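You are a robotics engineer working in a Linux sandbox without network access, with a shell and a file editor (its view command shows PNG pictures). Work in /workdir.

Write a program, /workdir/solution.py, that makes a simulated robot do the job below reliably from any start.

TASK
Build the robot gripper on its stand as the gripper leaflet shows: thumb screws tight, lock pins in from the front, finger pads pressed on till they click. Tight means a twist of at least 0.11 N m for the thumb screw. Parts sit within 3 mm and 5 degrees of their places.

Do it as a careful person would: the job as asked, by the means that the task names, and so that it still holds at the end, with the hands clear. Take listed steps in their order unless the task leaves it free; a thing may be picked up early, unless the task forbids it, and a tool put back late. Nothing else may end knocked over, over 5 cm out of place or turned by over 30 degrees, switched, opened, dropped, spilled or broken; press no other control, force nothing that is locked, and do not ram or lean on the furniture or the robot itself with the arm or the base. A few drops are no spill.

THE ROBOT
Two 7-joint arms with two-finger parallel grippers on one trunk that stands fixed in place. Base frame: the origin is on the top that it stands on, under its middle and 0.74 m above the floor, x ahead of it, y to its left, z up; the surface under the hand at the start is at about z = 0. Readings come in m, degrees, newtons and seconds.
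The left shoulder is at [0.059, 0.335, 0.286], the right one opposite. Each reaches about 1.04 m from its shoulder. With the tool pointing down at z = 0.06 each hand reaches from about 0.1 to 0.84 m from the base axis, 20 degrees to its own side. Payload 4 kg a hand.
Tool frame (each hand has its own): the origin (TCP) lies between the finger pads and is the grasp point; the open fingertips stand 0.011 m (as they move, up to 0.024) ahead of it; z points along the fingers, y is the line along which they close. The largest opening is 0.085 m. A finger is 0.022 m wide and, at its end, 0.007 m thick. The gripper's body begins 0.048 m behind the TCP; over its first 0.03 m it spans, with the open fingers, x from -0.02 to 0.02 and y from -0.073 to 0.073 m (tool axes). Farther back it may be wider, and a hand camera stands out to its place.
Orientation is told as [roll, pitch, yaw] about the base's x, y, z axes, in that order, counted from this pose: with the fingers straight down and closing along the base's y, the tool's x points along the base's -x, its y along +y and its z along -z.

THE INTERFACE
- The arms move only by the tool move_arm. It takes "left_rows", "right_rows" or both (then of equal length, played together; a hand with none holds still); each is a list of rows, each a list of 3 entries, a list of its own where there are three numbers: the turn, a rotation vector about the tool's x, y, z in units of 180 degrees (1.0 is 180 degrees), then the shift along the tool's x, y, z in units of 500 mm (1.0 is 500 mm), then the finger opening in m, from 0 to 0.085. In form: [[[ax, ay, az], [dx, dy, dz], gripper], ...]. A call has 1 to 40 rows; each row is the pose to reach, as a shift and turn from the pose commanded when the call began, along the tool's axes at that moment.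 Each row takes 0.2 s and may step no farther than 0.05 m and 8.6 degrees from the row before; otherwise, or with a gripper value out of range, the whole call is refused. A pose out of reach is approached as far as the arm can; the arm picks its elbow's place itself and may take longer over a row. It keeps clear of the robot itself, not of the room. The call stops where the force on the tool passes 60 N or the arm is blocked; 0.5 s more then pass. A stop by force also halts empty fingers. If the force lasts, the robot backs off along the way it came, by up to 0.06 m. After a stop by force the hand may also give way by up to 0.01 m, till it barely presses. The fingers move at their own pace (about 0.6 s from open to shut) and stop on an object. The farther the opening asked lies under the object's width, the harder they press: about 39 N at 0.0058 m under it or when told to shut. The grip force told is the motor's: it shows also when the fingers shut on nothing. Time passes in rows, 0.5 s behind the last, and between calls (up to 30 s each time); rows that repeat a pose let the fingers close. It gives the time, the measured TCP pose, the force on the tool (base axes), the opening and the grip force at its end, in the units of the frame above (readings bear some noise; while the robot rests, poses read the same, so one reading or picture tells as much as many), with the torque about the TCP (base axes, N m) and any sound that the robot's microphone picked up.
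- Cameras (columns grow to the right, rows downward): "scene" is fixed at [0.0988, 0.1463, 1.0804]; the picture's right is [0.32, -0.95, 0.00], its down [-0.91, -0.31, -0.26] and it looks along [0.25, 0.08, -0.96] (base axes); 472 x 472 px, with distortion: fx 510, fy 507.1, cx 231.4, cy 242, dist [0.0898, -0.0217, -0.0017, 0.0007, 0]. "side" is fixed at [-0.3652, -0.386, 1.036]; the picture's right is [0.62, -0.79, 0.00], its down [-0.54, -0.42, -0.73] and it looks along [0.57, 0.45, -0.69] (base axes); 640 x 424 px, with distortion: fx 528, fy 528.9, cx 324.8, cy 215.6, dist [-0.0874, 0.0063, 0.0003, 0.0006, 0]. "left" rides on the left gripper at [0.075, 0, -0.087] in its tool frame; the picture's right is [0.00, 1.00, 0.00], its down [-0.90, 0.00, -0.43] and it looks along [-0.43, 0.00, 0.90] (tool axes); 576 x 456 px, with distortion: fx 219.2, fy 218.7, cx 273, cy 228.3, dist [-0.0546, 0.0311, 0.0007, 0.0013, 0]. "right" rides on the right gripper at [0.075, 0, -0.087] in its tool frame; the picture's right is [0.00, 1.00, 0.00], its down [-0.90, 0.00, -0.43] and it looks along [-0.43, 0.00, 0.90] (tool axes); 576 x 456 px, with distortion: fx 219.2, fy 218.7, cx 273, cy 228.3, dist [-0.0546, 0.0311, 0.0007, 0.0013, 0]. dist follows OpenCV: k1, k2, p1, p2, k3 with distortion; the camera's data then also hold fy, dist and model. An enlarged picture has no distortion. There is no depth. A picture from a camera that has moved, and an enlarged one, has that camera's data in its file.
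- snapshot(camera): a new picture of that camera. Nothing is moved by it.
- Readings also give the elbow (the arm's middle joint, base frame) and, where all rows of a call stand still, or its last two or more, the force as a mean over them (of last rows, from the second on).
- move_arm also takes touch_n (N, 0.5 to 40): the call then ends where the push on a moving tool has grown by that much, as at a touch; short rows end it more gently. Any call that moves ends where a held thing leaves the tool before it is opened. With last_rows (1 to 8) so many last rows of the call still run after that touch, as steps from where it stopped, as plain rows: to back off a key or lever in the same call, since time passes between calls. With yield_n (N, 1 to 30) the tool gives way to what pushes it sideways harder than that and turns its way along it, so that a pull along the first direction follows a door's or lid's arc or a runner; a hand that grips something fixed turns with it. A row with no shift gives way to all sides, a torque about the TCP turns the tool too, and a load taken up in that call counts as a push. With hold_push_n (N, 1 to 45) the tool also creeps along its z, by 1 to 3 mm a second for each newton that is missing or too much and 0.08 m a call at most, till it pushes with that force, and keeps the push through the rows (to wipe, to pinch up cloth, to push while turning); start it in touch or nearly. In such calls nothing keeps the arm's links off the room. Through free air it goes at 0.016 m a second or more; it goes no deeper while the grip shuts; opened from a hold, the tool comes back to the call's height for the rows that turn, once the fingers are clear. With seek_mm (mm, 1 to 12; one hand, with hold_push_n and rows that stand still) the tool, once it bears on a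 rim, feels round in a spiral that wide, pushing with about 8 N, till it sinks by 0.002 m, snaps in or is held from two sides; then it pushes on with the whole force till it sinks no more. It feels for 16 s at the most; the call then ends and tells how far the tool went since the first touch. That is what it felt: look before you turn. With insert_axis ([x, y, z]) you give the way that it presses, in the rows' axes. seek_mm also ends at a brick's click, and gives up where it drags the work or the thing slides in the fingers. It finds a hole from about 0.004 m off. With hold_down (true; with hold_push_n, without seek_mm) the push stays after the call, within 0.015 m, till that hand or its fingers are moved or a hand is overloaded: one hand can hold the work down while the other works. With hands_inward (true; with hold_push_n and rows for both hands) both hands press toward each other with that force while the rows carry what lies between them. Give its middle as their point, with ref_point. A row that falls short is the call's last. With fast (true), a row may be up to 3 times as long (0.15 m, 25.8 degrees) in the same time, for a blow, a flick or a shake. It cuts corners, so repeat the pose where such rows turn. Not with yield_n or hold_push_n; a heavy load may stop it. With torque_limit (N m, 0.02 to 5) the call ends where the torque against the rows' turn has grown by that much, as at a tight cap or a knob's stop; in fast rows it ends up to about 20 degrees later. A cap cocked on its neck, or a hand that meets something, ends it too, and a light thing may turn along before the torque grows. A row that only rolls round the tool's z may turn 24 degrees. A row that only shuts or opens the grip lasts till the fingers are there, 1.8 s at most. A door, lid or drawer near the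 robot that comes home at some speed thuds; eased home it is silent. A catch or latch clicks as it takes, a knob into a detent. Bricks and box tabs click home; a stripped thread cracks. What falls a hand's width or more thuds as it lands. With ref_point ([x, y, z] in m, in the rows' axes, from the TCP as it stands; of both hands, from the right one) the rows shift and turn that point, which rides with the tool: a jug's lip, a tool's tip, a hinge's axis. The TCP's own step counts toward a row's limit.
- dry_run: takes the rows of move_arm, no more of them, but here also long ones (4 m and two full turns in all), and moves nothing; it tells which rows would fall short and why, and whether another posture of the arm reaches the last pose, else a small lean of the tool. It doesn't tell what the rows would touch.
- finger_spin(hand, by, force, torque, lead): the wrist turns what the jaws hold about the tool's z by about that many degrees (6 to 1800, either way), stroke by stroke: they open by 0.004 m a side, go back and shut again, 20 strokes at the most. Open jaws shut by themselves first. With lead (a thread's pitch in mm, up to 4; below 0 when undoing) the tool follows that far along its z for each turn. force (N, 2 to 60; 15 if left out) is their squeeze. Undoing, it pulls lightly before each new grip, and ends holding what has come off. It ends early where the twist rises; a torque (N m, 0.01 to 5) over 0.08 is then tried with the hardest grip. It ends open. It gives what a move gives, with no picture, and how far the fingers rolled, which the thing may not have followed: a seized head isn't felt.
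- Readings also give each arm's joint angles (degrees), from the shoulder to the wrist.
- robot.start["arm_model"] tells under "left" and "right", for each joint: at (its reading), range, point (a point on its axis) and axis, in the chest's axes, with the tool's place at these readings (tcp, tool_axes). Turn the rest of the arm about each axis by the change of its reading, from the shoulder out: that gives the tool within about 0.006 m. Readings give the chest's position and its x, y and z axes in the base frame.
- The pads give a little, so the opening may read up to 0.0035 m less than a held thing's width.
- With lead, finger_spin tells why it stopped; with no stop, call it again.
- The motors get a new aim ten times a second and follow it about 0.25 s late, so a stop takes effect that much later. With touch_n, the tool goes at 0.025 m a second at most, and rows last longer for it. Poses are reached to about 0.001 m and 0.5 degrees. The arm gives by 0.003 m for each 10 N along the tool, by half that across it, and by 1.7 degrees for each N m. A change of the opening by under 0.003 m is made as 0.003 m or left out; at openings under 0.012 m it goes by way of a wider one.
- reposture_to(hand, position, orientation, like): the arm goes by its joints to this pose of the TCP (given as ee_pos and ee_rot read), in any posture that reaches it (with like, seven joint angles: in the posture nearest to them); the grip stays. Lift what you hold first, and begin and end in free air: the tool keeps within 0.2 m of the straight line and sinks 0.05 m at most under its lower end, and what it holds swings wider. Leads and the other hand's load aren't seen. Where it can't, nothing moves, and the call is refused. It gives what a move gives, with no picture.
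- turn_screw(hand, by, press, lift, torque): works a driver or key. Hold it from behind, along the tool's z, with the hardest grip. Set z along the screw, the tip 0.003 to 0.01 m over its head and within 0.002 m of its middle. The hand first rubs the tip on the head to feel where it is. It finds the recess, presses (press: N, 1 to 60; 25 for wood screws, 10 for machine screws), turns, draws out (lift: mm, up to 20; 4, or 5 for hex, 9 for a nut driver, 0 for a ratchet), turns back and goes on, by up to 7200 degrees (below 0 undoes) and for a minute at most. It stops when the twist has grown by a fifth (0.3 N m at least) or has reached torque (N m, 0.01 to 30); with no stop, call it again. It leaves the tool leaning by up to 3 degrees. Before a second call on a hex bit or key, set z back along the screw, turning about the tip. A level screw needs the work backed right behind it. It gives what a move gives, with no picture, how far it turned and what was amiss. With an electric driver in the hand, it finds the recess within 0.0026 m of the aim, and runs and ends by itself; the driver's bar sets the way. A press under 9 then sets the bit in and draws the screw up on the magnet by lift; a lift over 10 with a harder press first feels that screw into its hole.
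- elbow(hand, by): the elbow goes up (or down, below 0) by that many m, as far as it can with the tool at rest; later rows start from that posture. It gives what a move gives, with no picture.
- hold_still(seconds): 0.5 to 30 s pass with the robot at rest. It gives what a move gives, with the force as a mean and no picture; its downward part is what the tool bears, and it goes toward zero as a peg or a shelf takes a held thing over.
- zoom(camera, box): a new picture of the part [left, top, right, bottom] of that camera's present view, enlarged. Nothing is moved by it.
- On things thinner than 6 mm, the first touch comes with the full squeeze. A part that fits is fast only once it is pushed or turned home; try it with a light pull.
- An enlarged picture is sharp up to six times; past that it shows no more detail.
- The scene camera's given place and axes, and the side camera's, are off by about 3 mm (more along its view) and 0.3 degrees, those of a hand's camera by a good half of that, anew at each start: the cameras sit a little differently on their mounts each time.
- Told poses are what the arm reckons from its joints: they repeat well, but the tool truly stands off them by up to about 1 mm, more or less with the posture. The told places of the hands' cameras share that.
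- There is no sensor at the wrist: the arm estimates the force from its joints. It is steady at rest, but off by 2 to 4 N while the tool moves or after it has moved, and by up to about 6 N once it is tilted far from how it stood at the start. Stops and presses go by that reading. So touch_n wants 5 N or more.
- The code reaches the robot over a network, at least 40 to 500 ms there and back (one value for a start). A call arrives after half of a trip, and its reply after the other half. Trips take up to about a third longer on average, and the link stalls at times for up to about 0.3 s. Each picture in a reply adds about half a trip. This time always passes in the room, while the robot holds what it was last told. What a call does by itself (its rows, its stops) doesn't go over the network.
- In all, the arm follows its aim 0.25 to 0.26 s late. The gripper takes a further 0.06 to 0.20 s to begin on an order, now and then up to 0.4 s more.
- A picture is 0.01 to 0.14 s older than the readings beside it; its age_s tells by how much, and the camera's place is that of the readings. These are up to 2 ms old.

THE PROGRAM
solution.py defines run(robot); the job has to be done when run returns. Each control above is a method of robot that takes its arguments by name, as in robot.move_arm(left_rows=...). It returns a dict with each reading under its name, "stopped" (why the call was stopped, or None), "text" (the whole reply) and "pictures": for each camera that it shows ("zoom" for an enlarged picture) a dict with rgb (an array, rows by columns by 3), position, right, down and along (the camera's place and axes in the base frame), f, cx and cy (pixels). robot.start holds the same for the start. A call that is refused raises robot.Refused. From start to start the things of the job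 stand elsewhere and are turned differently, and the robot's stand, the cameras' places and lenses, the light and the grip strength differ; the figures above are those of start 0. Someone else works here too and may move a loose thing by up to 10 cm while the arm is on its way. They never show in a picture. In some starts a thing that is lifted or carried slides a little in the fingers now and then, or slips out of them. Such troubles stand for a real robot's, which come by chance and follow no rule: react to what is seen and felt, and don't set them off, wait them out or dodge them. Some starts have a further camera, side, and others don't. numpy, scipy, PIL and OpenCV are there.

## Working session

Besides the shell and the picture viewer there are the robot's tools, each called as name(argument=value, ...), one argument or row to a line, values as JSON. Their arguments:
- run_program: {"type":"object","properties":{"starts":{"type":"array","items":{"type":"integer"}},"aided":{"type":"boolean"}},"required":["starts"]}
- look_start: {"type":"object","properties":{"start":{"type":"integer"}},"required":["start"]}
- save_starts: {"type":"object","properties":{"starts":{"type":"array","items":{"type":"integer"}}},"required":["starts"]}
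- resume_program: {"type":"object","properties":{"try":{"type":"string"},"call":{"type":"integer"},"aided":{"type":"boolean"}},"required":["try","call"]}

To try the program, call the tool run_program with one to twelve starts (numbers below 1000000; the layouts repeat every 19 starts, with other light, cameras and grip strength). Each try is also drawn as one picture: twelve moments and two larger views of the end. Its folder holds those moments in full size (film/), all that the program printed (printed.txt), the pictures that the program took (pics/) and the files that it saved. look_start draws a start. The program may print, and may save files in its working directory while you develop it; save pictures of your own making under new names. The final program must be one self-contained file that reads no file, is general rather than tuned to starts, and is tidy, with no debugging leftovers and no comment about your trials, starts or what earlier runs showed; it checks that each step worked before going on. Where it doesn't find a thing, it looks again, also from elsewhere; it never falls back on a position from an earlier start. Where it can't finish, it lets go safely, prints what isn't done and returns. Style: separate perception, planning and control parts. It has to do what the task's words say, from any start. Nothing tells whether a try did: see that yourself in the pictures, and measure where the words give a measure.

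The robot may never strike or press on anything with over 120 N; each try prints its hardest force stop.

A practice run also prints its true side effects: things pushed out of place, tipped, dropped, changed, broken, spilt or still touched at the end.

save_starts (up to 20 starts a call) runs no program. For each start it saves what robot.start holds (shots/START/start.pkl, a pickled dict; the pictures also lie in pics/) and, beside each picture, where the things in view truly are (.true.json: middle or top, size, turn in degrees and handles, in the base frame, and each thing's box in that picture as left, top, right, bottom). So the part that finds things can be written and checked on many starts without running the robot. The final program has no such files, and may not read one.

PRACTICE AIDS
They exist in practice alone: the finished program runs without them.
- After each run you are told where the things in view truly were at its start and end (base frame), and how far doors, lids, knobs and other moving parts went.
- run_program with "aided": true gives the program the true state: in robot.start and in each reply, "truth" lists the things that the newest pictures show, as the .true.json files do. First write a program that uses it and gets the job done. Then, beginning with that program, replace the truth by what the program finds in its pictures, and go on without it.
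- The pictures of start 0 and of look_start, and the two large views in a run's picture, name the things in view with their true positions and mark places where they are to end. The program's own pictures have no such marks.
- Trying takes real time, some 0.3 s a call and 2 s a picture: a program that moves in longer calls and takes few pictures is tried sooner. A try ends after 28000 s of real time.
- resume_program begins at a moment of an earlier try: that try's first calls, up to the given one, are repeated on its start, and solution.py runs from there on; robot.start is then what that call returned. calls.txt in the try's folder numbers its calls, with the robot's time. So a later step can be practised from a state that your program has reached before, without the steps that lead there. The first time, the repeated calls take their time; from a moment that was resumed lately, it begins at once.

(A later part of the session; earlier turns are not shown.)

```bash
cd /workdir; cat dev/m31_room.py dev/m33_grasp.py
```

```text
from m22_scene import *
from m30_kin import *
# ---8<---
class Trouble(Exception):
    """A step didn't work out; the job looks again and tries anew."""


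class Unfinished(Exception):
    """The job can't be finished."""


class Relief:
    """The top surface of things over a square of the bench, grown by each of some margins (mm)."""

    def __init__(self, things, middle, half, cell, margins):
        self.low, self.cell, self.size = np.asarray(middle[:2]) - half, cell, int(2 * half / cell) + 1
        self.margins = np.r_[-1, margins] * MM
        top = np.zeros((self.size, self.size), np.float32)
        for shape, T in things:
            for solid in shape.solids:
                self._draw(top, solid, T)
        reaches = np.round(self.margins[1:] / cell).astype(int)
        self.layers = np.stack([cv2.dilate(top, cv2.getStructuringElement(cv2.MORPH_ELLIPSE, (2 * n + 1,) * 2))
                                + np.float32(margin) for n, margin in zip(reaches, self.margins[1:])], -1)

    def _draw(self, top, solid, T):
        corners = (place(T, solid.corners)[:, :2] - self.low) / self.cell
        first, last = np.clip([corners.min(0), corners.max(0) + 2], 0, self.size).astype(int)
        if (last > first).all():
            normals = solid.planes[:, :3] @ T[:3, :3].T
            offsets = solid.planes[:, 3] - normals @ T[:3, 3] - 0.4 * self.cell * np.hypot(*normals.T[:2])
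            spots = np.moveaxis(np.mgrid[first[0]:last[0], first[1]:last[1]], 0, -1) * self.cell + self.low
            slopes = np.where(np.abs(normals[:, 2]) < 1e-6, 1e-6, normals[:, 2])
            heights = -(spots @ normals[:, :2].T + offsets) / slopes
            upper, lower = heights[..., slopes > 0].min(-1), heights[..., slopes < 0].max(-1)
            part = top[first[0]:last[0], first[1]:last[1]]
            part[:] = np.maximum(part, np.where(upper > lower, upper, 0))

    def gap(self, points):
        """The widest margin that each point keeps (below zero: it is inside a thing)."""
        cells = np.clip((points[..., :2] - self.low) / self.cell + 0.5, 0, self.size - 1).astype(int)
        return self.margins[(points[..., 2:] > self.layers[cells[..., 0], cells[..., 1]]).sum(-1)]


def surface_points(solids, spacing):
    """Points on the edges and faces of solids, about a spacing (mm) apart."""
    points = np.vstack([np.vstack([s.ridges(spacing * MM)[:, :3], s.skin(spacing * MM)[0]]) for s in solids])
    return points[np.unique(np.round(points / (spacing * MM)), axis=0, return_index=True)[1]]


@functools.lru_cache(maxsize=64)
def hand_points(millimetres, coarse=False):
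    """Points on a hand with that opening, and the margin that each has to keep."""
    opening = millimetres * MM
    links = linkage_solids(opening)
    groups = [(pad_solids(opening) + links[:2], 3, 0), (links[2:], 7, 2), (palm_solids(), 16, 7)]
    clouds = [surface_points(solids, 25 if coarse else spacing) for solids, spacing, _ in groups]
    return np.vstack(clouds), np.repeat([margin * MM for *_, margin in groups], [len(c) for c in clouds])


def carried(poses, points):
    """The points as each of many poses places them."""
    return points @ poses[:, :3, :3].swapaxes(1, 2) + poses[:, None, :3, 3]


def robot_stand(shoulders):
    """The robot's own fixed parts: the columns under the shoulders and the camera mast between them."""
    pole = np.vstack([lathe((50, 100), sides=8), lathe((50, 650), at=(-170, 0), sides=8)])
    return Shape([Solid(rod(100, (0, z + 45), (x, y)), "white") for x, y, z in np.array(shoulders) / MM]
                 + [Solid(rod(100, (0, 30)), "dark"), Solid(block((-110, 72), 62, (0, 117)), "dark"),
                    Solid(pole, "dark")])


def surroundings():
    """The bounds of the workplace about the stand: walls behind and to the left, other work to the right."""
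    return Shape([Solid(block((400, 1500), 3000, (0, 2000)), "white"),
                  Solid(block(3000, (600, 1500), (0, 2000)), "white"),
                  Solid(block(3000, (-1500, -560), (0, 200)), "white")])


SURROUNDINGS = surroundings()
LEAFLET_ZONE = Shape([Solid(block((130, 400), 760, (0, 270)), "white")])
from m32_motion import *
# ---8<---
class Grips:
    """All the ways to hold a kind of part: the tool's poses in the part's frame, widths and costs."""

    SHORTS = np.array([-3, -1.5, 1, 3.5, 6, 9, 13]) * MM
    ASIDES = np.array([0, 3, -3, 6, -6, 10, -10, 15, -15]) * MM

    def __init__(self, rows):
        self.tools, self.widths, self.costs = (np.array(column) for column in zip(*rows))

    @classmethod
    @functools.cache
    def of(cls, kind):
        return cls([row for pinch in kind.pinches for row in cls._round(kind, *pinch)])

    @classmethod
    def _round(cls, kind, box, axis, cost):
        corners = block(*box) * MM
        low, high, closing = corners.min(0), corners.max(0), np.eye(3)[axis]
        middle, width = (low + high) / 2, (high - low)[axis]
        face = (np.random.default_rng(0).random((600, 3)) - 0.5) * (high - low) * (1 - closing)
        for lean in (7, *(range(0, 181, 15) if kind.turns % 2 == 0 else (-7, *range(0, 360, 15)))):
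            forward = turn(closing, lean) @ (X if axis == 2 else -Z)
            R = np.c_[np.cross(closing, forward), closing, forward]
            across, ahead, skin = face @ R[:, 0], face @ forward, (kind.shape.skin[:, :3] - middle) @ R
            for tip, aside in itertools.product(ahead.max() - cls.SHORTS, cls.ASIDES):
                touched = (np.abs(across - aside) < 10.5 * MM) & (ahead < tip - 0.5 * MM) & (ahead > tip - 28 * MM)
                if touched.mean() < 0.15:
                    continue
                span, bite = np.hypot(np.ptp(across[touched]), np.ptp(ahead[touched])), tip - ahead[touched].mean()
                off_centre = np.hypot(across[touched].mean() - aside, min(0, bite - 6 * MM))
                offset = np.array([aside, 0, tip - fingertip(width)])
                if span > 6 * MM and bite > 2.5 * MM and cls._has_room(skin - offset, width):
                    total = cost + 0.25 * max(0.0, 13 - span / MM) + 0.15 * off_centre / MM + 0.8 * (1 - touched.mean())
                    yield from ((pose(middle + R @ offset, R @ turn(Z, flip)), width, total) for flip in (0, 180))

    @staticmethod
    def _has_room(skin, width):
        """Whether all of the part that lies behind the fingertips fits between the pads, links and palm."""
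        tip = fingertip(width)
        within = skin[(skin[:, 2] < tip) & (np.abs(skin[:, 0]) < np.where(skin[:, 2] < tip - 0.036, 0.022, 0.012))]
        room = np.interp(within[:, 2], [-0.0775, tip - 0.0445, tip - 0.036], [0.004, width / 2 - MM, width / 2 + 0.6 * MM])
        return np.all((np.abs(within[:, 1]) < room) & (within[:, 2] > -0.046))

    def alike(self, n):
        """Which grips are turned as a given one is."""
        return np.abs(self.tools[:, :3, :3] - self.tools[n, :3, :3]).max((1, 2)) < 1e-6


class Visit:
    """A hand's call at a part's place: it comes empty and leaves with the part, or the other way round.

    way holds the offsets by which the part leaves that place.
    """

    BACK = 0.06

    def __init__(self, hand, part_pose, grip, width, opening, way):
        self.hand, self.part_pose, self.grip, self.width = hand, part_pose, grip, width
        self.opening, self.way, self.posture = opening, way, None

    @property
    def tool(self):
        return self.part_pose @ self.grip

    def empty_path(self):
        back = self.tool @ pose((0, 0, -self.BACK))
        return [back, cruising(back)]

    def loaded_path(self):
        out = [shifted(self.tool, offset) for offset in self.way]
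        return [*out, cruising(out[-1])]

    def path(self, taking):
        poses = [*self.empty_path()[::-1], self.tool, *self.loaded_path()]
        return poses if taking else poses[::-1]


class Site:
    """What it costs to take or leave a part at a pose: by hand, grip and likeness of the pose.

    The costs are low guesses at first, and made true for those grips that come into question.
    """

    STEEPEST = 62
    MARGINS = (0, 1, 2, 3, 5, 8, 12)

    def __init__(self, kind, T, relief, way, spare, motions=None, seat=None, grips=None):
        self.grips, self.relief, self.motions, self.seat = grips or Grips.of(kind), relief, motions, seat
        self.poses, self.way, self.spare = T @ kind.likenesses, np.array(way), spare
        upward = np.einsum("lj,gjk->glk", self.poses[:, 2, :3], self.grips.tools[:, :3, :3])
        tilt, sight = (np.degrees(np.arccos(np.clip(upward @ v, -1, 1))) for v in (-Z, unit(NOMINAL_MOUNT[:3, 3])))
        cost = np.where(tilt < self.STEEPEST, (tilt / 36) ** 2 + tilt / 45 + np.maximum(0, sight - 55) / 15, np.inf)
        self.cost, self.checked = np.array([cost, cost]), np.isinf(cost).all(1)

    def shun(self, tool):
        """Raises the cost of the grips that are close to a pose of the tool."""
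        self.cost += 3 * (np.abs(self.poses @ self.grips.tools[:, None] - tool)[..., :3, :].max((2, 3)) < 0.2)

    def check(self, chosen):
        """Adds what crowding and the arm's posture cost to some grips; false if they all had it."""
        new = np.setdiff1d(chosen, np.flatnonzero(self.checked))
        self.checked[new] = True
        for width in np.unique(self.grips.widths[new]):
            same = new[self.grips.widths[new] == width]
            rows, likenesses = np.nonzero(np.isfinite(self.cost[:, same]).any(0))
            tools = self.poses[likenesses] @ self.grips.tools[same[rows]]
            self.cost[:, same[rows], likenesses] += self._crowding(tools, width)
            if self.motions:
                self.cost[:, same[rows], likenesses] += [self.motions.strain(hand, tools) for hand in HANDS]
        return len(new) > 0

    def _crowding(self, tools, width):
        wide, gap = width + self.spare, np.full(len(tools), 0.005)
        checks = ([(wide, True, 0, 0), (wide, False, 0, 0), (width, False, 0, 0)]
                  + [(wide, False, back, 0) for back in (0.012, 0.03, Visit.BACK)]
                  + [(width, False, 0, offset * share) for offset in self.way for share in (0.5, 1)])
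        for opening, coarse, back, offset in checks:
            points, margins = hand_points(round(opening / MM), coarse)
            for batch in np.array_split(np.flatnonzero(gap >= 0), len(tools) // 50 + 1):
                gaps = self.relief.gap(carried(tools[batch], points - back * Z) + offset) - margins
                gap[batch] = np.minimum(gap[batch], gaps.min(1, initial=1) + 1e-6)
        return np.where(gap < 0, np.inf, np.interp(gap / MM, (0, 1, 2, 3, 5), (5, 1.8, 0.8, 0.3, 0)))

    def visit(self, h, n, taking):
        """The cheapest visit with a hand and grip, if the arm can follow it; if not, it is struck off."""
        likeness, width = np.argmin(self.cost[h, n]), self.grips.widths[n]
        visit = Visit(HANDS[h], self.poses[likeness], self.grips.tools[n], width, width + self.spare, self.way)
        route = self.motions.route(visit.hand, visit.path(taking)) if np.isfinite(self.cost[h, n, likeness]) else None
        if route is None:
            self.cost[h, self.grips.alike(n), likeness] = np.inf
            return None
        visit.posture = route[0]
        return visit

    def best_visit(self, hands, taking):
        """The cheapest visit of all with one of some hands (None: there is none)."""
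        allowed = np.where(np.isin(HANDS, hands), 0, np.inf)[:, None]
        while True:
            leg = Leg(self, self, self.grips.costs + self.cost.min(2) + allowed)
            if np.isinf(leg.cost):
                return None
            visit = None if leg.check() else self.visit(leg.h, leg.n, taking)
            if visit:
                return visit


class Leg:
    """A part's move in one grip from one site to the next, with the cheapest hand and grip for it."""

    def __init__(self, start, end, costs):
        self.start, self.end, self.costs = start, end, costs
        self.h, self.n = np.unravel_index(np.argmin(costs), costs.shape)
        self.cost = costs[self.h, self.n]

    def check(self):
        """Has the cheapest grips checked at both sites; false if the very cheapest already was."""
        chosen = np.argsort(self.costs.min(0))[:6 + 100 // len(self.start.poses)]
        unchecked = [site for site in (self.start, self.end) if not site.checked[self.n]]
        return any([site.check(chosen) for site in unchecked])


class Transfers:
    """Plans how a part gets to its seat: straight there, or by way of the bench to be gripped anew."""

    TAKING, LEAVING, DETOUR, HAND_CHANGE = 0.011, 0.005, 8.0, 0.4

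    def __init__(self, motions, scene):
        self.motions, self.scene = motions, scene

    def _relief(self, point, part):
        return Relief(self.scene.near(point, 0.25, [part]), point, 0.22, MM, Site.MARGINS)

    def way_out(self, part, seat):
        """How a part gets free: along its axis out of a holder or its seat, else upward, else sideways first."""
        kind, others = part.kind, self.scene.near(part.middle, part.kind.shape.radius + 0.05, [part])
        for holder in (*self.scene.holders(kind), seat):
            if holder.holds(part):
                return [holder.pose[:3, 2] * (kind.travel + 0.006)]
        skin = place(part.pose, kind.shape.skin[:, :3])

        def touches(way):
            steps = np.vstack([np.linspace(a, b, 13)[1:] for a, b in itertools.pairwise([0 * Z, *way, way[-1] + 0.06 * Z])])
            points = skin + steps[:, None]
            return sum(shape.filled(place(inverse(T), points), -0.7 * MM).sum() for shape, T in others)

        upward = [0.02 * Z]
        if not touches(upward):
            return upward
        sideways = [[0.003 * Z, 0.003 * Z + turn(Z, yaw) @ X * length]
                    for length in (0.012, 0.03) for yaw in range(0, 360, 30)]
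        return min([upward, *sideways], key=touches)

    def free_spots(self, count):
        """Bare places on the bench, roomy ones near the stand first."""
        middle, half = self.scene.area
        spots = np.mgrid[-1:1:40j, -1:1:56j].reshape(2, -1).T * (half - 0.07) + middle
        room = np.max([r * (self.motions.relief.gap(np.c_[spots, np.full(len(spots), r + MM)]) >= r - 1e-6)
                       for r in (0.045, 0.06, 0.07, 0.085)], 0)
        near_arm = np.min([np.linalg.norm(spots - arm.shoulder[:2], axis=1) for arm in self.motions.arms.values()], 0)
        cost = np.linalg.norm(spots - middle, axis=1) - 8 * room + 3 * np.abs(np.clip(near_arm, 0.36, 0.55) - near_arm)
        cost[room == 0] = np.inf
        for _ in range(count):
            best = np.argmin(cost)
            if np.isfinite(cost[best]):
                yield np.r_[spots[best], 0]
            cost[np.linalg.norm(spots - spots[best], axis=1) < 0.1] = np.inf

    @staticmethod
    @functools.cache
    def _bare_bench(kind):
        """A site on an empty bench for each steady way to lie."""
        bare, sites = Relief([], (0, 0), 0.01, MM, Site.MARGINS), []
        for up, tips in kind.rests:
            if tips > (6 if kind.turns > 12 else 10):
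                sites.append(Site(kind, kind.lying(up), bare, [0.02 * Z], Transfers.TAKING))
                sites[-1].cost += 30 / tips
        return sites

    def _cheapest_legs(self, start, stops, end):
        """The cheapest chain of legs from one site to another by way of any of the stops."""
        costs = {site: site.cost.min(2) for site in (start, *stops, end)}
        legs = {(a, b): Leg(a, b, start.grips.costs + costs[a] + costs[b])
                for a in (start, *stops) for b in (*stops, end) if a is not b}
        chains = {a: [legs[a, end]] for a in (start, *stops)}
        for _ in range(3):
            chains = {a: min([chain, *[[legs[a, b], *chains[b]] for b in stops if b is not a]],
                             key=lambda chain: sum(leg.cost + self.DETOUR for leg in chain))
                      for a, chain in chains.items()}
        return chains[start]

    def _set_down(self, part, leg, onward):
        """A visit that ends a leg on the bench such that the next leg can begin there."""
        for spot in self.free_spots(6):
            relief, options = self._relief(spot, part), []
            for yaw in range(0, 360, 30):
                T = pose(spot, turn(Z, yaw)) @ leg.end.poses[0]
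                site = Site(part.kind, T, relief, [0.02 * Z], self.TAKING, self.motions)
                site.check([leg.n, onward.n])
                options += [(site.cost[leg.h, leg.n].min() + site.cost[h, onward.n].min()
                             + self.HAND_CHANGE * (h != leg.h), site, h)
                            for h in ([onward.h] if onward.end.seat else [0, 1])]
            for cost, site, h in sorted(options, key=lambda option: option[0])[:4]:
                leaving = site.visit(leg.h, leg.n, False) if np.isfinite(cost) else None
                if leaving and site.visit(h, onward.n, True):
                    return leaving
        return None

    def seat_site(self, part, seat, grips=None):
        kind, goal = part.kind, seat.pose
        return Site(kind, goal @ pose((0, 0, kind.falls)), self._relief(goal[:3, 3], part),
                    [goal[:3, 2] * (kind.travel + 0.006)], self.LEAVING if seat.push else self.TAKING,
                    self.motions, seat, grips)

    def set_aside(self, part, hand, grip):
        """A visit that leaves a part on the bench in the grip that it is in, lying steadily if it can."""
        kind = part.kind
        upright = np.linalg.solve(grip.tools[0, :3, :3].T, -Z)
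        for up, spot in itertools.product([up for up, _ in kind.rests] + [upright], self.free_spots(2)):
            relief = self._relief(spot, part)
            for yaw in (0, 180, 90, -90):
                visit = Site(kind, kind.lying(up, yaw, spot), relief, [0.02 * Z], self.TAKING, self.motions,
                             grips=grip).best_visit([hand], False)
                if visit:
                    return visit
        raise Trouble(f"no place found to lay the {kind.name} down")

    def nudge(self, part, offset):
        """A visit that grips a fitted part to slide it by an offset (None: there is no room)."""
        self.motions.furnish(self.scene)
        return Site(part.kind, part.pose, self._relief(part.middle, part), [offset], 0.008,
                    self.motions).best_visit(HANDS, True)

    def _stops(self, part):
        """Where a part can be left to be gripped anew: in an empty holder, or on the bench."""
        empty = [holder for holder in self.scene.holders(part.kind) if all(
            np.linalg.norm(other.middle - holder.pose[:3, 3]) > 0.5 * other.kind.shape.radius + 0.02
            for other in self.scene.parts)]
        return [self.seat_site(part, holder) for holder in empty] + self._bare_bench(part.kind)

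    def plan(self, part, seat, hand_in_use, shunned=()):
        """The next leg of a part's way to its seat: a visit to take it and one to leave it.

        Also gives the seat or holder that it is left in (None: on the bench).
        shunned are poses of the tool at which something went wrong before.
        """
        kind, grips = part.kind, Grips.of(part.kind)
        self.motions.furnish(self.scene)
        start = Site(kind, part.pose, self._relief(part.middle, part), self.way_out(part, seat),
                     self.TAKING, self.motions)
        start.cost[HANDS.index(other_hand(hand_in_use))] += self.HAND_CHANGE
        end, stops = self.seat_site(part, seat), self._stops(part)
        for site, tool in itertools.product((start, end), shunned):
            site.shun(tool)
        for _ in range(600):
            legs = self._cheapest_legs(start, stops, end)
            first = legs[0]
            if any(np.isinf(leg.cost) for leg in legs):
                break
            if any([leg.check() for leg in legs]):
                continue
            visits = [site.visit(leg.h, leg.n, site is leg.start)
                      for leg in legs for site in (leg.start, leg.end) if site.motions]
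            if not all(visits):
                continue
            leaving = visits[1] if first.end.seat else self._set_down(part, first, legs[1])
            if leaving:
                return visits[0], leaving, first.end.seat
            start.cost[first.h, grips.alike(first.n)] = np.inf
        raise Trouble(f"no way found to move the {kind.name}")
```

```bash
cd /workdir; cat dev/m32_motion.py dev/m30_kin.py dev/devrun.py dev/sol dev/lg dev/ov dev/ed.py
```

```text
from m31_room import *
# ---8<---
CRUISE = 0.22
NOMINAL_MOUNT = pose((0.075, 0, -0.0874), turn(Z, 90) @ turn(X, -25.5))
NO_LOAD = np.zeros((0, 3))


class Motions:
    """Plans how the arms get about in a room; while one works, the other waits high up."""

    WAITING = np.array([0.0, -20, 0, 60, 0, 75, 0])
    LINK, ENOUGH = 0.05, 0.01

    def __init__(self, start):
        chest = pose(start["chest position"], np.array(start["chest axes"]).T)
        self.arms = {hand: Kinematics(start["arm_model"][hand], chest) for hand in HANDS}
        self.stand = robot_stand([arm.shoulder for arm in self.arms.values()])
        self.waiting = {hand: self.links(other_hand(hand), self.WAITING)[0] for hand in HANDS}
        self.furnish(Scene(self.stand))

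    def furnish(self, scene, without=()):
        """Takes in what stands in the room; until the leaflet is found, the arms keep off where it may be."""
        things = scene.things(without)
        if scene.housing is not None:
            about = pose(scene.housing[:3, 3] * [1, 1, 0])
            things += [(SURROUNDINGS, about)] + [(LEAFLET_ZONE, about)] * (scene.leaflet is None)
        self.relief = Relief(things, (0.35, 0.1), 1.15, 5 * MM, (0, 10, 20, 30, 45, 60, 70, 85))

    def links(self, hand, postures):
        """Points along the middle of an arm, from above its shoulder to its fingers."""
        joints, _, tools = self.arms[hand].forward(postures)
        knots = np.concatenate([joints[:, [1, 3, 5]], tools[:, None, :3, 3]], 1)
        stops = np.r_[0.5:1:0.125, 1:2:0.125, 2:3.01:0.125]
        return np.einsum("sk,nkc->nsc", np.maximum(0, 1 - np.abs(stops[:, None] - np.arange(4))), knots)

    def arm_gap(self, hand, postures):
        """How clear each posture keeps the arm of the room, of the other arm and of the space behind."""
        links = self.links(hand, postures)
        other = np.linalg.norm(links[:, :, None] - self.waiting[hand], axis=-1).min((1, 2)) - 0.15
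        return np.min([self.relief.gap(links[:, :-4]).min(1) - self.LINK, other, links[..., 0].min(1) + 0.22], 0)

    def hand_gap(self, tools, opening, load=NO_LOAD):
        points = np.vstack([hand_points(round(opening / MM), True)[0], load])
        return self.relief.gap(carried(tools, points)).min(1)

    def strain(self, hand, tools):
        """A quick guess at the cost of the arm's posture for each pose of the tool."""
        arm = self.arms[hand]
        margin = arm.margin(wrap(arm.elbow_up(tools)))
        return np.where(margin < 4, np.inf, self._posture_cost(margin)).min(1, initial=np.inf)

    @staticmethod
    def _posture_cost(margin):
        return np.abs(Kinematics.SWIVELS) / 60 + np.maximum(0, 20 - margin) / 8

    def route(self, hand, poses):
        """The best posture in which to begin a run through poses, and its cost (None: there is none)."""
        arm = self.arms[hand]
        first, reached = (values[0] for values in arm.postures(poses[:1]))
        q, margin, gap = first, arm.margin(first), self.arm_gap(hand, first)
        for T in poses[1:]:
            if not (reached & (margin > 4)).any():
                return None
            q, fine = arm.track(q, np.tile(T, (len(q), 1, 1)), 4)
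            reached, margin = reached & fine, np.minimum(margin, arm.margin(q))
            gap = np.minimum(gap, self.arm_gap(hand, q))
        cost = self._posture_cost(margin) + np.maximum(0, 0.03 - gap) / 0.02
        cost[~reached | (margin < 4) | (gap < self.ENOUGH - 1e-6)] = np.inf
        best = np.argmin(cost)
        return (first[best], cost[best]) if cost[best] < np.inf else None

    def _raised(self, hand, q, height):
        arm = self.arms[hand]
        for _ in range(3):
            lifted, reached = arm.track([q], shifted(arm.forward(q)[2][0], Z * height / 3)[None], 4)
            q = lifted[0] if reached[0] and arm.margin(lifted)[0] > 0 else q
        return q

    @staticmethod
    def sweep(a, b):
        return np.linspace(a, b, 2 + int(np.abs(b - a).max() / 4))

    def _stages(self, hand, a, b):
        """The way between two postures, cut into stretches in which the tool goes nearly straight."""
        path = self.arms[hand].forward(self.sweep(a, b))[2][:, :3, 3]
        straight = np.linspace(path[0], path[-1], len(path))
        if np.linalg.norm(path - straight, axis=1).max() < 0.14 and path[:, 2].min() > straight[:, 2].min() - 0.03:
            return [b]
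        return self._stages(hand, a, (a + b) / 2) + self._stages(hand, (a + b) / 2, b)

    def transit(self, hand, start, end, opening, load=NO_LOAD):
        """Postures that lead from one posture to another, clear of everything."""
        def gap(postures):
            tools = self.arms[hand].forward(postures)[2]
            return np.minimum(self.arm_gap(hand, postures), self.hand_gap(tools, opening, load) - 0.01).min()

        def ways():
            yield []
            for height in (0.12, 0.3):
                up, down = self._raised(hand, start, height), self._raised(hand, end, height)
                yield from ([self._raised(hand, (start + end) / 2, height)], [up], [down], [up, down])
            middle = np.r_[self.WAITING[:6], (start[6] + end[6]) / 2]
            yield from ([middle], [up, middle, down])

        needed = min(0.02, gap(np.array([start, end]))) - 1e-6
        tried = []
        for stops in ways():
            legs = list(itertools.pairwise([start, *stops, end]))
            tried.append((gap(np.vstack([self.sweep(a, b) for a, b in legs])), legs))
            if tried[-1][0] >= needed:
                break
        width, legs = max(tried, key=lambda way: way[0])
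        if width < min(needed, 0):
            raise Trouble("no clear way for the arm")
        return [q for a, b in legs for q in self._stages(hand, a, b)]

    def reach(self, postures, tools):
        """The hand, pose and posture that suit best for coming down to any one of some poses."""
        routes = [(hand, T, self.route(hand, [cruising(T), T])) for hand in postures for T in tools]
        rated = [(route[1] + np.abs(route[0] - postures[hand]).max() / 60, hand, T, route[0])
                 for hand, T, route in routes if route]
        if not rated:
            raise Trouble("no arm reaches there")
        return min(rated, key=lambda option: option[0])[1:]

    def viewpoint(self, postures, point, sight, distance):
        """A hand, pose and posture from which its camera sees a point along a line of sight.

        postures holds the present posture of each hand that may do it.
        """
        sight, options = unit(sight), []
        level = Rotation.align_vectors([sight], [TOOL_DOWN @ turn(Y, -8) @ Z])[0].as_matrix() @ TOOL_DOWN
        for roll in range(0, 360, 30):
            R = turn(sight, roll) @ level
            T = pose(point - distance * sight - R @ NOMINAL_MOUNT[:3, 3], R)
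            if self.hand_gap(T[None], 0.085)[0] >= 0.03:
                options += [(hand, T, self.route(hand, [T])) for hand in postures]
        rated = [(route[1] + np.abs(route[0] - postures[hand]).max() / 60 + angle(T[:3, 2], -Z) / 20,
                  hand, T, route[0]) for hand, T, route in options if route]
        return min(rated, key=lambda option: option[0])[1:] if rated else None

    def station(self, hands, spot, yaw):
        """A hand, pose and posture from which its camera overlooks the bench about a spot."""
        for height, flip, hand in itertools.product((0.45, 0.39), (0, 180), hands):
            R = turn(Z, yaw + flip) @ TOOL_DOWN
            T = pose(np.r_[spot, height] + 0.055 * R[:, 0] - R @ NOMINAL_MOUNT[:3, 3], R)
            route = self.route(hand, [T]) if self.hand_gap(T[None], 0.085)[0] >= 0.02 else None
            if route:
                return hand, T, route[0]
        return None


def cruising(T):
    return shifted(T, Z * max(0.0, CRUISE - T[2, 3]))


def other_hand(hand):
    return HANDS[1 - HANDS.index(hand)]
from m22_scene import *
# ---8<---
# ============================================================================
# Planning
# ============================================================================


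def spin_matrices(axis, radians):
    """Rotations about one axis by many angles."""
    K = np.cross(np.eye(3), axis)
    s, c = np.sin(radians)[..., None, None], np.cos(radians)[..., None, None]
    return np.eye(3) + s * K + (1 - c) * (K @ K)


class Kinematics:
    """One arm's joints: where its links are, and which postures reach a pose."""

    SWIVELS = np.array([0, 15, -15, 30, -30, 45, -45, 60, -60])

    def __init__(self, model, chest):
        self.limits = np.array(model["range"], float)
        self.points = place(chest, model["point"])
        self.axes = np.array(model["axis"]) @ chest[:3, :3].T
        self.tool = chest @ pose(model["tcp"], np.array(model["tool_axes"]).T)
        joints, axes, tools = self.forward(-np.array([model["at"]], float))
        self.points, self.axes, self.tool = joints[0], axes[0], tools[0]
        self.signs = np.sign([a[2 - k % 2] for k, a in enumerate(self.axes)])
        self.shoulder = self.points[1]
        self.upper = self.points[3, 2] - self.points[1, 2]
        self.fore = self.points[5, 2] - self.points[3, 2]
        self.wrist = self.tool[2, 3] - self.points[5, 2]

    def forward(self, q):
        """Joint places, joint axes and tool poses for rows of joint angles."""
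        q = np.radians(np.atleast_2d(q))
        R, t = np.tile(np.eye(3), (len(q), 1, 1)), np.zeros((len(q), 3))
        joints, axes = [], []
        for point, axis, value in zip(self.points, self.axes, q.T):
            joints.append(R @ point + t)
            axes.append(R @ axis)
            R = R @ spin_matrices(unit(axis), value)
            t = joints[-1] - R @ point
        tools = np.tile(np.eye(4), (len(q), 1, 1))
        tools[:, :3, :3], tools[:, :3, 3] = R @ self.tool[:3, :3], R @ self.tool[:3, 3] + t
        return np.stack(joints, 1), np.stack(axes, 1), tools

    def elbow_up(self, T):
        """Closed-form postures (poses x swivels x 7) of the arm without its small offsets."""
        reach = T[:, :3, 3] - self.wrist * T[:, :3, 2] - self.shoulder
        length = np.linalg.norm(reach, axis=1)
        along = reach / length[:, None]
        up = unit(Z - along * along[:, 2:])
        side = np.cross(along, up)
        lift = np.clip((self.upper ** 2 + length ** 2 - self.fore ** 2) / (2 * self.upper * length), -1, 1)
        swivel = np.radians(self.SWIVELS)[None, :, None]
        out = np.cos(swivel) * up[:, None] + np.sin(swivel) * side[:, None]
        upper = lift[:, None, None] * along[:, None] + np.sqrt(1 - lift ** 2)[:, None, None] * out
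        fore = unit(reach[:, None] - self.upper * upper)
        back = np.where(np.sum(upper[..., :2] * along[:, None, :2], -1) < 0, -1, 1)
        a1 = np.arctan2(back * upper[..., 1], back * upper[..., 0])
        a2 = back * np.arccos(np.clip(upper[..., 2], -1, 1))
        R = spin_matrices(Z, a1) @ spin_matrices(Y, a2)
        v = np.einsum("nsji,nsj->nsi", R, fore)
        a3, a4 = np.arctan2(v[..., 1], v[..., 0]), np.arccos(np.clip(v[..., 2], -1, 1))
        R = R @ spin_matrices(Z, a3) @ spin_matrices(Y, a4)
        M = R.swapaxes(-1, -2) @ (T[:, :3, :3] @ self.tool[:3, :3].T)[:, None]
        a5, a6 = np.arctan2(M[..., 1, 2], M[..., 0, 2]), np.arccos(np.clip(M[..., 2, 2], -1, 1))
        a7 = np.arctan2(M[..., 2, 1], -M[..., 2, 0])
        return np.degrees(np.stack([a1, a2, a3, a4, a5, a6, a7], -1)) * self.signs

    def track(self, q, T, steps=3):
        """The postures nearest to q that reach the poses T, as the arm itself would take them.

        Also tells which of them do reach their pose.
        """
        q = np.array(q, float)
        for step in range(steps + 1):
            joints, axes, tools = self.forward(q)
            spin = T[:, :3, :3] @ tools[:, :3, :3].swapaxes(1, 2)
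            error = np.hstack([T[:, :3, 3] - tools[:, :3, 3], Rotation.from_matrix(spin).as_rotvec()])
            if step == steps:
                return q, (np.abs(error[:, :3]).max(1) < MM) & (np.abs(error[:, 3:]).max(1) < 0.005)
            J = np.concatenate([np.cross(axes, tools[:, None, :3, 3] - joints), axes], 2)
            gain = np.linalg.solve(J.swapaxes(1, 2) @ J + 1e-5 * np.eye(6), error[..., None])
            q += np.degrees(np.clip((J @ gain)[..., 0], -0.5, 0.5))

    def margin(self, q):
        """How many degrees a posture keeps from the joints' ends and from a straight elbow or wrist."""
        room = np.minimum(q - self.limits[:, 0], self.limits[:, 1] - q)
        room[..., 3] = np.minimum(4 * (self.limits[3, 1] - q[..., 3]) + 2, 2 * (q[..., 3] - 14))
        room[..., 5] = np.minimum(room[..., 5], np.abs(q[..., 5]) * 1.5 - 8)
        return room.min(-1)

    def postures(self, T):
        """For each pose a posture per swivel of the elbow, and whether it reaches the pose."""
        T = np.asarray(T)
        q = self.elbow_up(T)
        shape = q.shape
        q, reached = self.track(q.reshape(-1, 7), np.repeat(T, shape[1], 0))
        return wrap(q).reshape(shape), reached.reshape(shape[:2])
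"""dev only: runs the built program with logging, overlays, cached scenes and saved states"""
import os; os.environ['OPENBLAS_NUM_THREADS']='1'
import sys,re,json,pickle,time,io,traceback,importlib.util
sys.path.insert(0,'/workdir/dev')
import build; from harness import *
def load(name='built.py'):
    src=build.build(); spec=importlib.util.spec_from_loader('built',None); B=importlib.util.module_from_spec(spec)
    open(name,'w').write(src); sys.modules['built']=B; exec(compile(src,os.path.abspath(name),'exec'),B.__dict__); return B
def named(B): return {id(v):k for k,v in B.__dict__.items() if isinstance(v,(B.Kind,B.Shape))}
def save(B,job,robot,path):
    names=named(B)
    class P(pickle.Pickler):
        def persistent_id(s,o):
            if o is robot: return 'robot'
            if isinstance(o,B.Relief) or isinstance(o,B.Site): return 'none'
            if isinstance(o,dict) and 'pictures' in o and o['pictures']: return ('reading',{k:v for k,v in o.items() if k not in('pictures','truth')})
            return names.get(id(o))
    with open(path,'wb') as f: P(f).dump(job)
def restore(B,robot,path):
    class U(pickle.Unpickler):
        def persistent_load(s,p): return p[1] if isinstance(p,tuple) else robot if p=='robot' else None if p=='none' else getattr(B,p)
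    return U(open(path,'rb')).load()
def fmt(x):
    if isinstance(x,np.ndarray) and x.shape==(4,4):
        from scipy.spatial.transform import Rotation
        return '<'+' '.join(f'{v*1000:.2f}' for v in x[:3,3])+' | '+' '.join(f'{v:.1f}' for v in Rotation.from_matrix(x[:3,:3]).as_rotvec(degrees=True))+'>'
    if isinstance(x,(float,np.floating)): return f'{x:.4g}'
    return str(x)
def dumper(B,robot):
    import cv2
    names=named(B); os.makedirs('dump',exist_ok=True); count=[0]
    class P(pickle.Pickler):
        def persistent_id(s,o):
            if isinstance(o,B.View): return ('view',o.n)
            if isinstance(o,B.Shape) and id(o) not in names and hasattr(o,'tenths'): return ('hand',o.tenths)
            return names.get(id(o))
    hs=B._hand_shape
    def hand(t): s=hs(t); s.tenths=t; return s
    B._hand_shape=hand
    def dump(tag,views,data):
        for v in views:
            if not os.path.exists(f'dump/view{v.n}.pkl'):
                with open(f'dump/view{v.n}.pkl','wb') as f: P(f).dump((cv2.imencode('.png',v.rgb)[1],v.f,v.centre,v.camera,v.blockers))
        count[0]+=1
        with open(f'dump/{views[-1].n:04d}_{count[0]:04d}_{tag}.pkl','wb') as f: P(f).dump(data)
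    return dump
def undump(B,path):
    import cv2
    d=os.path.dirname(path)
    class U(pickle.Unpickler):
        def persistent_load(s,p):
            if not isinstance(p,tuple): return getattr(B,p)
            if p[0]=='hand': return B._hand_shape(p[1])
            png,f,c,cam,bl=U(open(f'{d}/view{p[1]}.pkl','rb')).load(); rgb=cv2.imdecode(png,1)
            v=B.View({'rgb':rgb,'f':f,'cx':c[0],'cy':c[1]},cam,bl); v.rgb=rgb; v.n=p[1]; return v
    return U(open(path,'rb')).load()
def instrument(B,robot,overlays=True):
    dump=dumper(B,robot) if overlays else lambda *a:None
    import cv2
    B.note=lambda *w: robot.say('  *',*map(fmt,w))
    init=B.View.__init__
    def vinit(s,picture,*a,**k): init(s,picture,*a,**k); s.n=robot.n; s.rgb=picture['rgb'] if overlays else None
    B.View.__init__=vinit
    os.makedirs('ov',exist_ok=True)
    def overlay(shape,T,views,tag):
        if not overlays: return
        v=views[-1]; im=v.rgb[...,::-1].copy(); eye=B.place(B.inverse(T),v.eye); p,a,w=shape.outline(eye,shape.edges_facing(eye)); P=B.place(T,p); P=P[v.open_to(P)]
        for q in v.project(P)[0]: cv2.circle(im,(int(q[0]*16),int(q[1]*16)),13,(255,0,255),-1,cv2.LINE_AA,4)
        cv2.putText(im,f'{v.n} {tag}',(4,16),0,0.55,(0,255,255),1,cv2.LINE_AA); cv2.imwrite(f'ov/{v.n:04d}_{tag.split()[0]}.jpg',im)
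    m=B.Scene.measure
    def measure(s,shape,T,views,*a,**k):
        f=m(s,shape,T,views,*a,**k); name=next((x.name for x in B.STEPS if x.shape is shape),'housing').split()[-1]
        robot.say(f'  . {name} n={len(views)} e={f.edges:.2f} p={f.paint:.2f} s={f.seen:.2f} by',fmt(B.inverse(T)@f.pose)); overlay(shape,f.pose,views,f'{name} {f.score:.2f}')
        dump(name,views,dict(shape=shape,T=T,views=views,args=a[:1],found=f.pose,others=[(x,P) for x,P in s.near(B.place(T,shape.middle),shape.radius+0.08,a[1] if len(a)>1 else ()) if P is not T])); return f
    B.Scene.measure=measure
    h=B.held_pose
    def held(kind,expected,views,tool,*a,**k):
        r=h(kind,expected,views,tool,*a,**k)
        robot.say('  . held',None if r is None else (fmt(r[0]@B.inverse(expected))+f' {r[1:]}')); overlay(kind.shape,tool@(expected if r is None else r[0]),views,'held')
        dump('held_'+kind.name.split()[-1],views,dict(kind=kind,expected=expected,views=views,tool=tool,args=a,result=r)); return r
    B.held_pose=held
    mf=B.Scene.misfit
    def misfit(s,part,number,views):
        r=mf(s,part,number,views); name=part.kind.name.split()[-1]
        for v in views: overlay(part.kind.shape,part.pose,[v],f'misfit {name}')
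        dump('misfit_'+name,views,dict(kind=part.kind,number=number,views=views,scene=s,part=part)); return r
    B.Scene.misfit=misfit
    B.print=lambda *a: (print(*a),robot.say('!!',*a))
    pl=B.Transfers.plan
    def plan(s,part,*a,**k):
        t=time.process_time(); r=pl(s,part,*a,**k); v,w=r[:2]
        robot.say(f'== plan {part.kind.name} {v.hand} w={v.width*1000:.1f} tilt {B.angle(v.tool[:3,2],-B.Z):.0f}>{B.angle(w.tool[:3,2],-B.Z):.0f} to={'bench' if r[2] is None else 'seat' if r[2].push else 'holder'} grip',fmt(v.grip),f'{time.process_time()-t:.1f}s'); return r
    B.Transfers.plan=plan
def run(robot,cached=True,until=None,overlays=True,resume=None):
    B=load(); start=int(re.search(r'start(\d+)',os.getcwd()).group(1)); t0=time.process_time()
    first=int(re.search(r'state_(\d+)',resume).group(1)) if resume else 0
    robot=Proxy(robot,first); instrument(B,robot,overlays)
    job=restore(B,robot,resume) if resume else B.Job(robot)
    class Enough(BaseException): pass
    fp=B.Job.fit_part
    def fit_part(s,kind,number,*a,**k):
        if until and (kind.name,number)==until: raise Enough
        save(B,s,robot,f'state_{robot.n}.pkl'); robot.say(f'==== {kind.name} {number} (state_{robot.n}) cpu {time.process_time()-t0:.0f}')
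        return fp(s,kind,number,*a,**k)
    B.Job.fit_part=fit_part
    def prepare(s):
        if resume: s.shop.motions.furnish(s.scene); return
        sc=s.scene
        for a in s.shop.arms.values(): a.calibrate()
        sc.housing,sc.leaflet,sc.boards,P=pickle.load(open(f'/workdir/tmp/scene{start%19}.pkl','rb')); sc.parts=[B.Part(B.STEPS[k],T) for k,T in P]
        s.shop.motions.furnish(sc)
    if cached or resume: B.Job.prepare=prepare
    try:
        if hasattr(job,'work'): job.work()
        else: job.prepare(); job.build()
    except Enough: pass
    except Exception: print(traceback.format_exc()[-900:]); robot.say(traceback.format_exc())
    print(f'calls {robot.n} cpu {time.process_time()-t0:.0f}')
#!/bin/bash
# usage: sol 'args for devrun.run'
printf "import sys; sys.path.insert(0,'/workdir/dev')\nimport devrun\ndef run(robot): devrun.run(robot,$1)\n" > /workdir/solution.py
#!/bin/bash
# usage: lg run_dir [from-pattern] [to-pattern] : the log without plain moves (ALL=1: everything, FIT=1: with fits)
f=/workdir/runs/$1/log.txt
awk -v a="${2:-.}" -v b="${3:-ZZZZ}" '$0~a&&!on{on=1;print;next} on&&$0~b{exit} on' $f | grep -Ev '^#[0-9]+ zoom' | if [ -n "$ALL" ]; then cat; elif [ -n "$FIT" ]; then grep -E '^(==|!!|  \*|  \. |Trace|  File|[a-zA-Z])|STOP|hold_|fing|REFUSED|ound|click|thud'; else grep -E '^(==|!!|  \*|  \. .* e=0\.[0-5]|  \. held (None|.*True)|Trace|[a-zA-Z])|STOP|hold_|fing|REFUSED|ound|click|thud'; fi | cut -c1-${W:-190}
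#!/usr/bin/env python
# usage: ov run first last [cols] [scale] : montage of overlays (or ov run n1,n2,n3)
import sys,glob,cv2,numpy as np,os
run=sys.argv[1]; fs=sorted(glob.glob(f'/workdir/runs/{run}/ov/*.jpg')); num=lambda f:int(os.path.basename(f)[:4])
if ',' in sys.argv[2]: ns=[int(x) for x in sys.argv[2].split(',') if x]; fs=[f for f in fs if num(f) in ns]; rest=sys.argv[3:]
else: fs=[f for f in fs if int(sys.argv[2])<=num(f)<=int(sys.argv[3])]; rest=sys.argv[4:]
cols=int(rest[0]) if rest else 3; k=float(rest[1]) if len(rest)>1 else 0.75
ims=[cv2.resize(cv2.imread(f),None,fx=k,fy=k,interpolation=cv2.INTER_AREA if k<1 else cv2.INTER_CUBIC) for f in fs]
h=max(i.shape[0] for i in ims);w=max(i.shape[1] for i in ims); cols=min(cols,len(ims))
M=np.zeros((h*((len(ims)+cols-1)//cols),w*cols,3),np.uint8)
for k,i in enumerate(ims): M[k//cols*h:k//cols*h+i.shape[0],k%cols*w:k%cols*w+i.shape[1]]=i
cv2.imwrite('/workdir/tmp/a.png',M)
"""dev only: small edits"""
import glob
def path(f): return glob.glob(f'/workdir/dev/{f}*.py')[0]
def sub(f,a,b,n=1):
    f=path(f); s=open(f).read(); assert s.count(a)>=1,(f,a); assert n==0 or s.count(a)==1,('many',f,a); open(f,'w').write(s.replace(a,b))
def span(f,a,b,new):
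    f=path(f); s=open(f).read(); i=s.index(a); j=s.index(b,i+1) if b else len(s); open(f,'w').write(s[:i]+new+s[j:])
```

```bash
cd /workdir; cat dev/m11_parts.py; cat dev/harness.py
```

```text
from m10_solid import *
# ---8<---
def housing_shape():
    """The housing on its stand: origin in the middle of its top, x to the right, y to the back."""
    pieces = [Solid(block(148, 54, (-33.3, 0)), "dark", 1.4),
              Solid(block(101, 44.6, (-11.8, 0)), "hole"),
              Solid(block(100.9, 44.5, (-12.5, -11.75)), "steel"),
              Solid(lathe((5.9, -12), (5.9, -0.3), (4.3, 0.5)), "steel"),
              Solid(block(120, 90, (-70, -62.3)), "steel", 1.0),
              Solid(block(25.4, (-40.6, -27), (-28.6, -9.8)), "steel", 0.4),
              Solid(block(18.5, (-37.25, -28.65), (-26.5, -9.8)), "hole")]
    for x in (-1, 1):
        pieces += [Solid(rod(10.6, (-3, 0), (64 * x, 0)), "brass"),
                   Solid(rod(5.6, (-12, 0), (64 * x, 0)), "hole"),
                   Solid(block(19.5, (-41.45, -27), (-28.6, -9.8)) + 62 * x * X, "steel", 0.4),
                   Solid(block(12.6, (-38.2, -27.6), (-26, -9.8)) + 62 * x * X, "hole")]
    return Shape(pieces, 2.2)


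def board_shape():
    """A parts board with the block for its pin and the bar for its screw and sensor."""
    return Shape([Solid(block(240, 200, (0, 8)), "white", 0.3),
                  Solid(block(21.6, 23.8, (8, 36)) + [-79, -46, 0], "white", 0.3),
                  Solid(block(81.3, 23.8, (8, 19)) + [55, 4, 0], "white", 0.3)], 3.0)


def cradle_shape():
    """What the cover's board has besides: an empty socket and the cover's rails."""
    return Shape([Solid(block(31.8, 19.6, (8, 21.5)) - 60 * Y, "white", 0.3),
                  Solid(block(19, 9, (8, 21.5)) - 60 * Y, "hole"),
                  *[Solid(block(8, 50, (8, 16)) + [x, 68, 0], "white") for x in (-30, 90)]], 2.0)


def leaflet_shape(*profile):
    """The leaflet, or a part of it, from its side's corners: origin in the middle of its front foot."""
    return Shape([Solid([(x, y, z) for x in (-210, 210) for y, z in profile], "white")], 6.0)


def pinion_shape():
    tooth = np.array([(r, side * width / 2, z) for r, width in ((9.3, 3.0), (11.5, 3.3), (13.7, 1.1))
                      for side in (-1, 1) for z in (0, 11)])
    return Shape([Solid(rod(19.3, (0, 11)), "brass"),
                  *[Solid(tooth @ turn(Z, a).T, "brass") for a in range(0, 360, 30)],
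                  Solid(lathe((14, 11), (14, 23.3), (12.6, 24)), "brass"),
                  Solid(rod(6.4, (0, 24)), "hole")])


def rack_shape():
    """A rack: origin under its post, the bar along x."""
    tooth = np.array([(side * width / 2, y, z) for width, y in ((5.2, -14.6), (1.3, -10.3))
                      for side in (-1, 1) for z in (0, 11.5)])
    return Shape([Solid(block((-8.9, 62.9), (-21.7, -14.6), (0, 11.5)), "steel", 0.3),
                  Solid(block((-8.9, 8.9), (-14.6, 7.9), (0, 11.5)), "steel", 0.3),
                  *[Solid(tooth + (13 + 2 * np.pi * n) * X, "steel") for n in range(8)],
                  Solid(block(11.9, 15.9, (11.5, 35.8)), "steel", 0.8),
                  Solid(cross_rod(5.4, (-7.95, 7.95), (0, 26.7)), "hole")])


def cover_shape():
    pieces = [Solid(block(148, 54, (0, 4.8)), "green", 1.0), Solid(rod(14.35, (0, 4.8)), "hole")]
    for x in (-1, 1):
        pieces += [Solid(rod(6.4, (0, 4.8), (64 * x, 0)), "hole"),
                   Solid(block((22.65 * x, 47.3 * x), 16.6, (0, 4.8)), "hole")]
    return Shape(pieces, 2.0)


def screw_shape():
    return Shape([Solid(rod(5.8, (0, 11)), "steel"), Solid(rod(11, (11, 22.3)), "steel"),
                  Solid(lathe((18, 22.3), (19.9, 23.3), (19.9, 34), (18, 35)), "dark")], 1.0)


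def finger_shape():
    """A finger: origin under its socket, cranked toward x."""
    shank = np.vstack([block(19.6, 18.8, (24.3, 24.4)), block((8.4, 21.5), 18.8, (45, 50.2))])
    return Shape([Solid(block(22, 25.8, (0, 24.4)), "steel", 1.8), Solid(shank, "steel", 0.5),
                  Solid(block((11, 18.9), 13.9, (50.2, 68.3)), "steel", 1.4),
                  Solid(block(12.5, 16.5, (0, 19)), "hole"),
                  Solid(cross_rod(5.4, (-12.9, 12.9), (0, 9.5)), "hole")])


def pin_shape():
    """A lock pin: origin under its head, which is up."""
    return Shape([Solid(lathe((2.9, -27), (5, -24.5), (5, 0)), "steel"),
                  Solid(lathe((10.8, 0), (12.8, 1), (12.8, 14.6), (11.9, 15.65), (9.8, 16.1)), "red")], 1.0)


def pad_shape():
    return Shape([Solid(block(14.7, 20.9, (0, 22)), "orange", 1.8), Solid(block(8, 14, (0, 18)), "hole")], 1.0)


def sensor_shape():
    return Shape([Solid(block(12, 10, (0, 40)), "yellow", 1.2), Solid(rod(7.5, (40, 49)), "steel")], 1.0)


def camera_shape():
    """The wrist camera: origin under its body, the plug toward y."""
    return Shape([Solid(block(43.7, 20.4, (0, 21.5)), "dark", 1.8),
                  Solid(block(17.9, (1, 9), (-16, 0)), "steel", 0.5),
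                  *[Solid(rod(12, (21.5, 22.3), (x, 0)), "steel") for x in (-11, 11)]])


def fingertip(opening):
    """How far the fingertips stand ahead of the TCP."""
    return np.sqrt(0.0575 ** 2 - (opening / 2 - 0.0057) ** 2) - 0.033


def pad_solids(opening):
    """The hand's two pads, in the tool's frame."""
    half, tip, a = opening / 2 / MM, fingertip(opening) / MM, np.radians(np.arange(0, 91, 15))
    rim = [(x * (6 + 5 * np.cos(t)), tip - 5 + 5 * np.sin(t)) for x in (-1, 1) for t in a]
    rim += [(-11, tip - 37.4), (11, tip - 37.4)]
    return [Solid([(x, side * (half + y), z) for x, z in rim for y in (0, 6.65)], "dark") for side in (-1, 1)]


def linkage_solids(opening):
    """The backs of the pads and the links that carry them."""
    half, tip = opening / 2 / MM, fingertip(opening) / MM
    joint, pivot = np.array([half + 7.5, tip - 44.5]), np.array([13.2, -77.5])
    swing = np.arctan2(*(joint - pivot)) - np.arctan2(37, 44)
    crank = np.array([30.6, -83.5]) + 31.7 * np.array([np.cos(swing + 0.12), -np.sin(swing + 0.12)])
    knuckle = joint + [18, -6.5]
    a = np.radians(np.arange(0, 360, 45))

    def link(*ends):
        return np.array([(x, y + 6.3 * np.cos(t), z + 6.3 * np.sin(t))
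                         for (y, z), wide in ends for x in (-wide, wide) for t in a])

    bodies = [block(14.5, (half + 6.65, half + 13.4), (tip - 45, tip - 6.3)), link((joint, 14.5), (pivot, 19.5)),
              link((joint, 8), (knuckle, 8)), link((knuckle, 14.5), (crank, 14.5))]
    return [Solid(body * [1, side, 1], "dark") for body in bodies for side in (-1, 1)]


def palm_solids():
    """The rigid parts of the hand: palm, body, a box, the camera and its pod."""
    return [Solid(np.vstack([block(34, 40, (-50, -49)), block(36, 84, (-92, -82))]), "dark"),
            Solid(lathe((76, -92), (80, -150), (86, -200), sides=12), "dark"),
            Solid(block((-62, -35), 36, (-113, -72)), "dark"),
            Solid(block((35, 95), 28, (-120, -88)), "dark"),
            Solid(block((35, 86), 92, (-172, -132)), "steel")]


@functools.lru_cache(maxsize=64)
def _hand_shape(tenths):
    opening = tenths * MM / 10
    return Shape(pad_solids(opening) + linkage_solids(opening) + palm_solids()[:2])


def hand_shape(opening):
    """What a hand's camera sees of that hand."""
    return _hand_shape(round(opening / MM * 10))
"""dev only: a proxy round the robot that logs calls and keeps pictures"""
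import re,pickle,time,os,numpy as np
np.set_printoptions(precision=4,suppress=True,linewidth=200)
class Proxy:
    def __init__(s,robot,first=0):
        s._r=robot; s.start=robot.start; s.Refused=robot.Refused; s.n=first; s.logf=open('log.txt','w'); s.last=robot.start
    def say(s,*a): print(*a,file=s.logf,flush=True)
    def __getattr__(s,name):
        f=getattr(s._r,name)
        def call(**k):
            s.n+=1
            try: r=f(**k)
            except s.Refused as e:
                s.say(f'#{s.n} {name} REFUSED {e}',{a:np.round(b,3).tolist() for a,b in k.items() if a in('position','orientation','like')}); raise
            h=k.get('hand') or ('left' if 'left_rows' in k else 'right' if 'right_rows' in k else None)
            if h:
                s.last=r
                o={a:(np.round(b,3).tolist() if isinstance(b,(list,float)) else b) for a,b in k.items() if not a.endswith('_rows') and a not in('hand','position','orientation','like')}
                rows=k.get(h+'_rows')
                d=f"n{len(rows)} d{np.linalg.norm(rows[-1][1])*500:.1f} g{rows[-1][2]*1000:.0f}" if rows else ''
                t=' '.join(l for l in r['text'].split('\n') if not l.startswith(('left_','right_','time','chest')) and 'joints allow' not in l)
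                t=re.sub(r'stopped in (row \d+) \(\w+ hand\):',r'STOP \1',t); t=re.sub(r'; the commanded pose.*?(got|one)','',t).replace('the force on the tool changed by as much as was asked','touch').replace(' tool went since the first touch','').replace('it sank and bears again, or is held from two sides','sank/held')
                J=lambda v:' '.join(f'{x:.1f}' for x in v)
                o=' '.join(f'{a[:5]}={b}' for a,b in o.items() if a!='insert_axis')
                s.say(f"#{s.n} {name[:4]} {h[0]} {d} {o} > {J(np.array(r[h+'_ee_pos'])*1000)} | {J(r[h+'_ee_rot'])} F {J(r[h+'_force'])} w{r[h+'_width']*1000:.1f}",
                      f"q={np.round(r[h+'_joint angles']).astype(int).tolist()}" if name[0]=='r' else '', t[:500])
            else: s.say(f'#{s.n} {name}')
            return r
        return call
```

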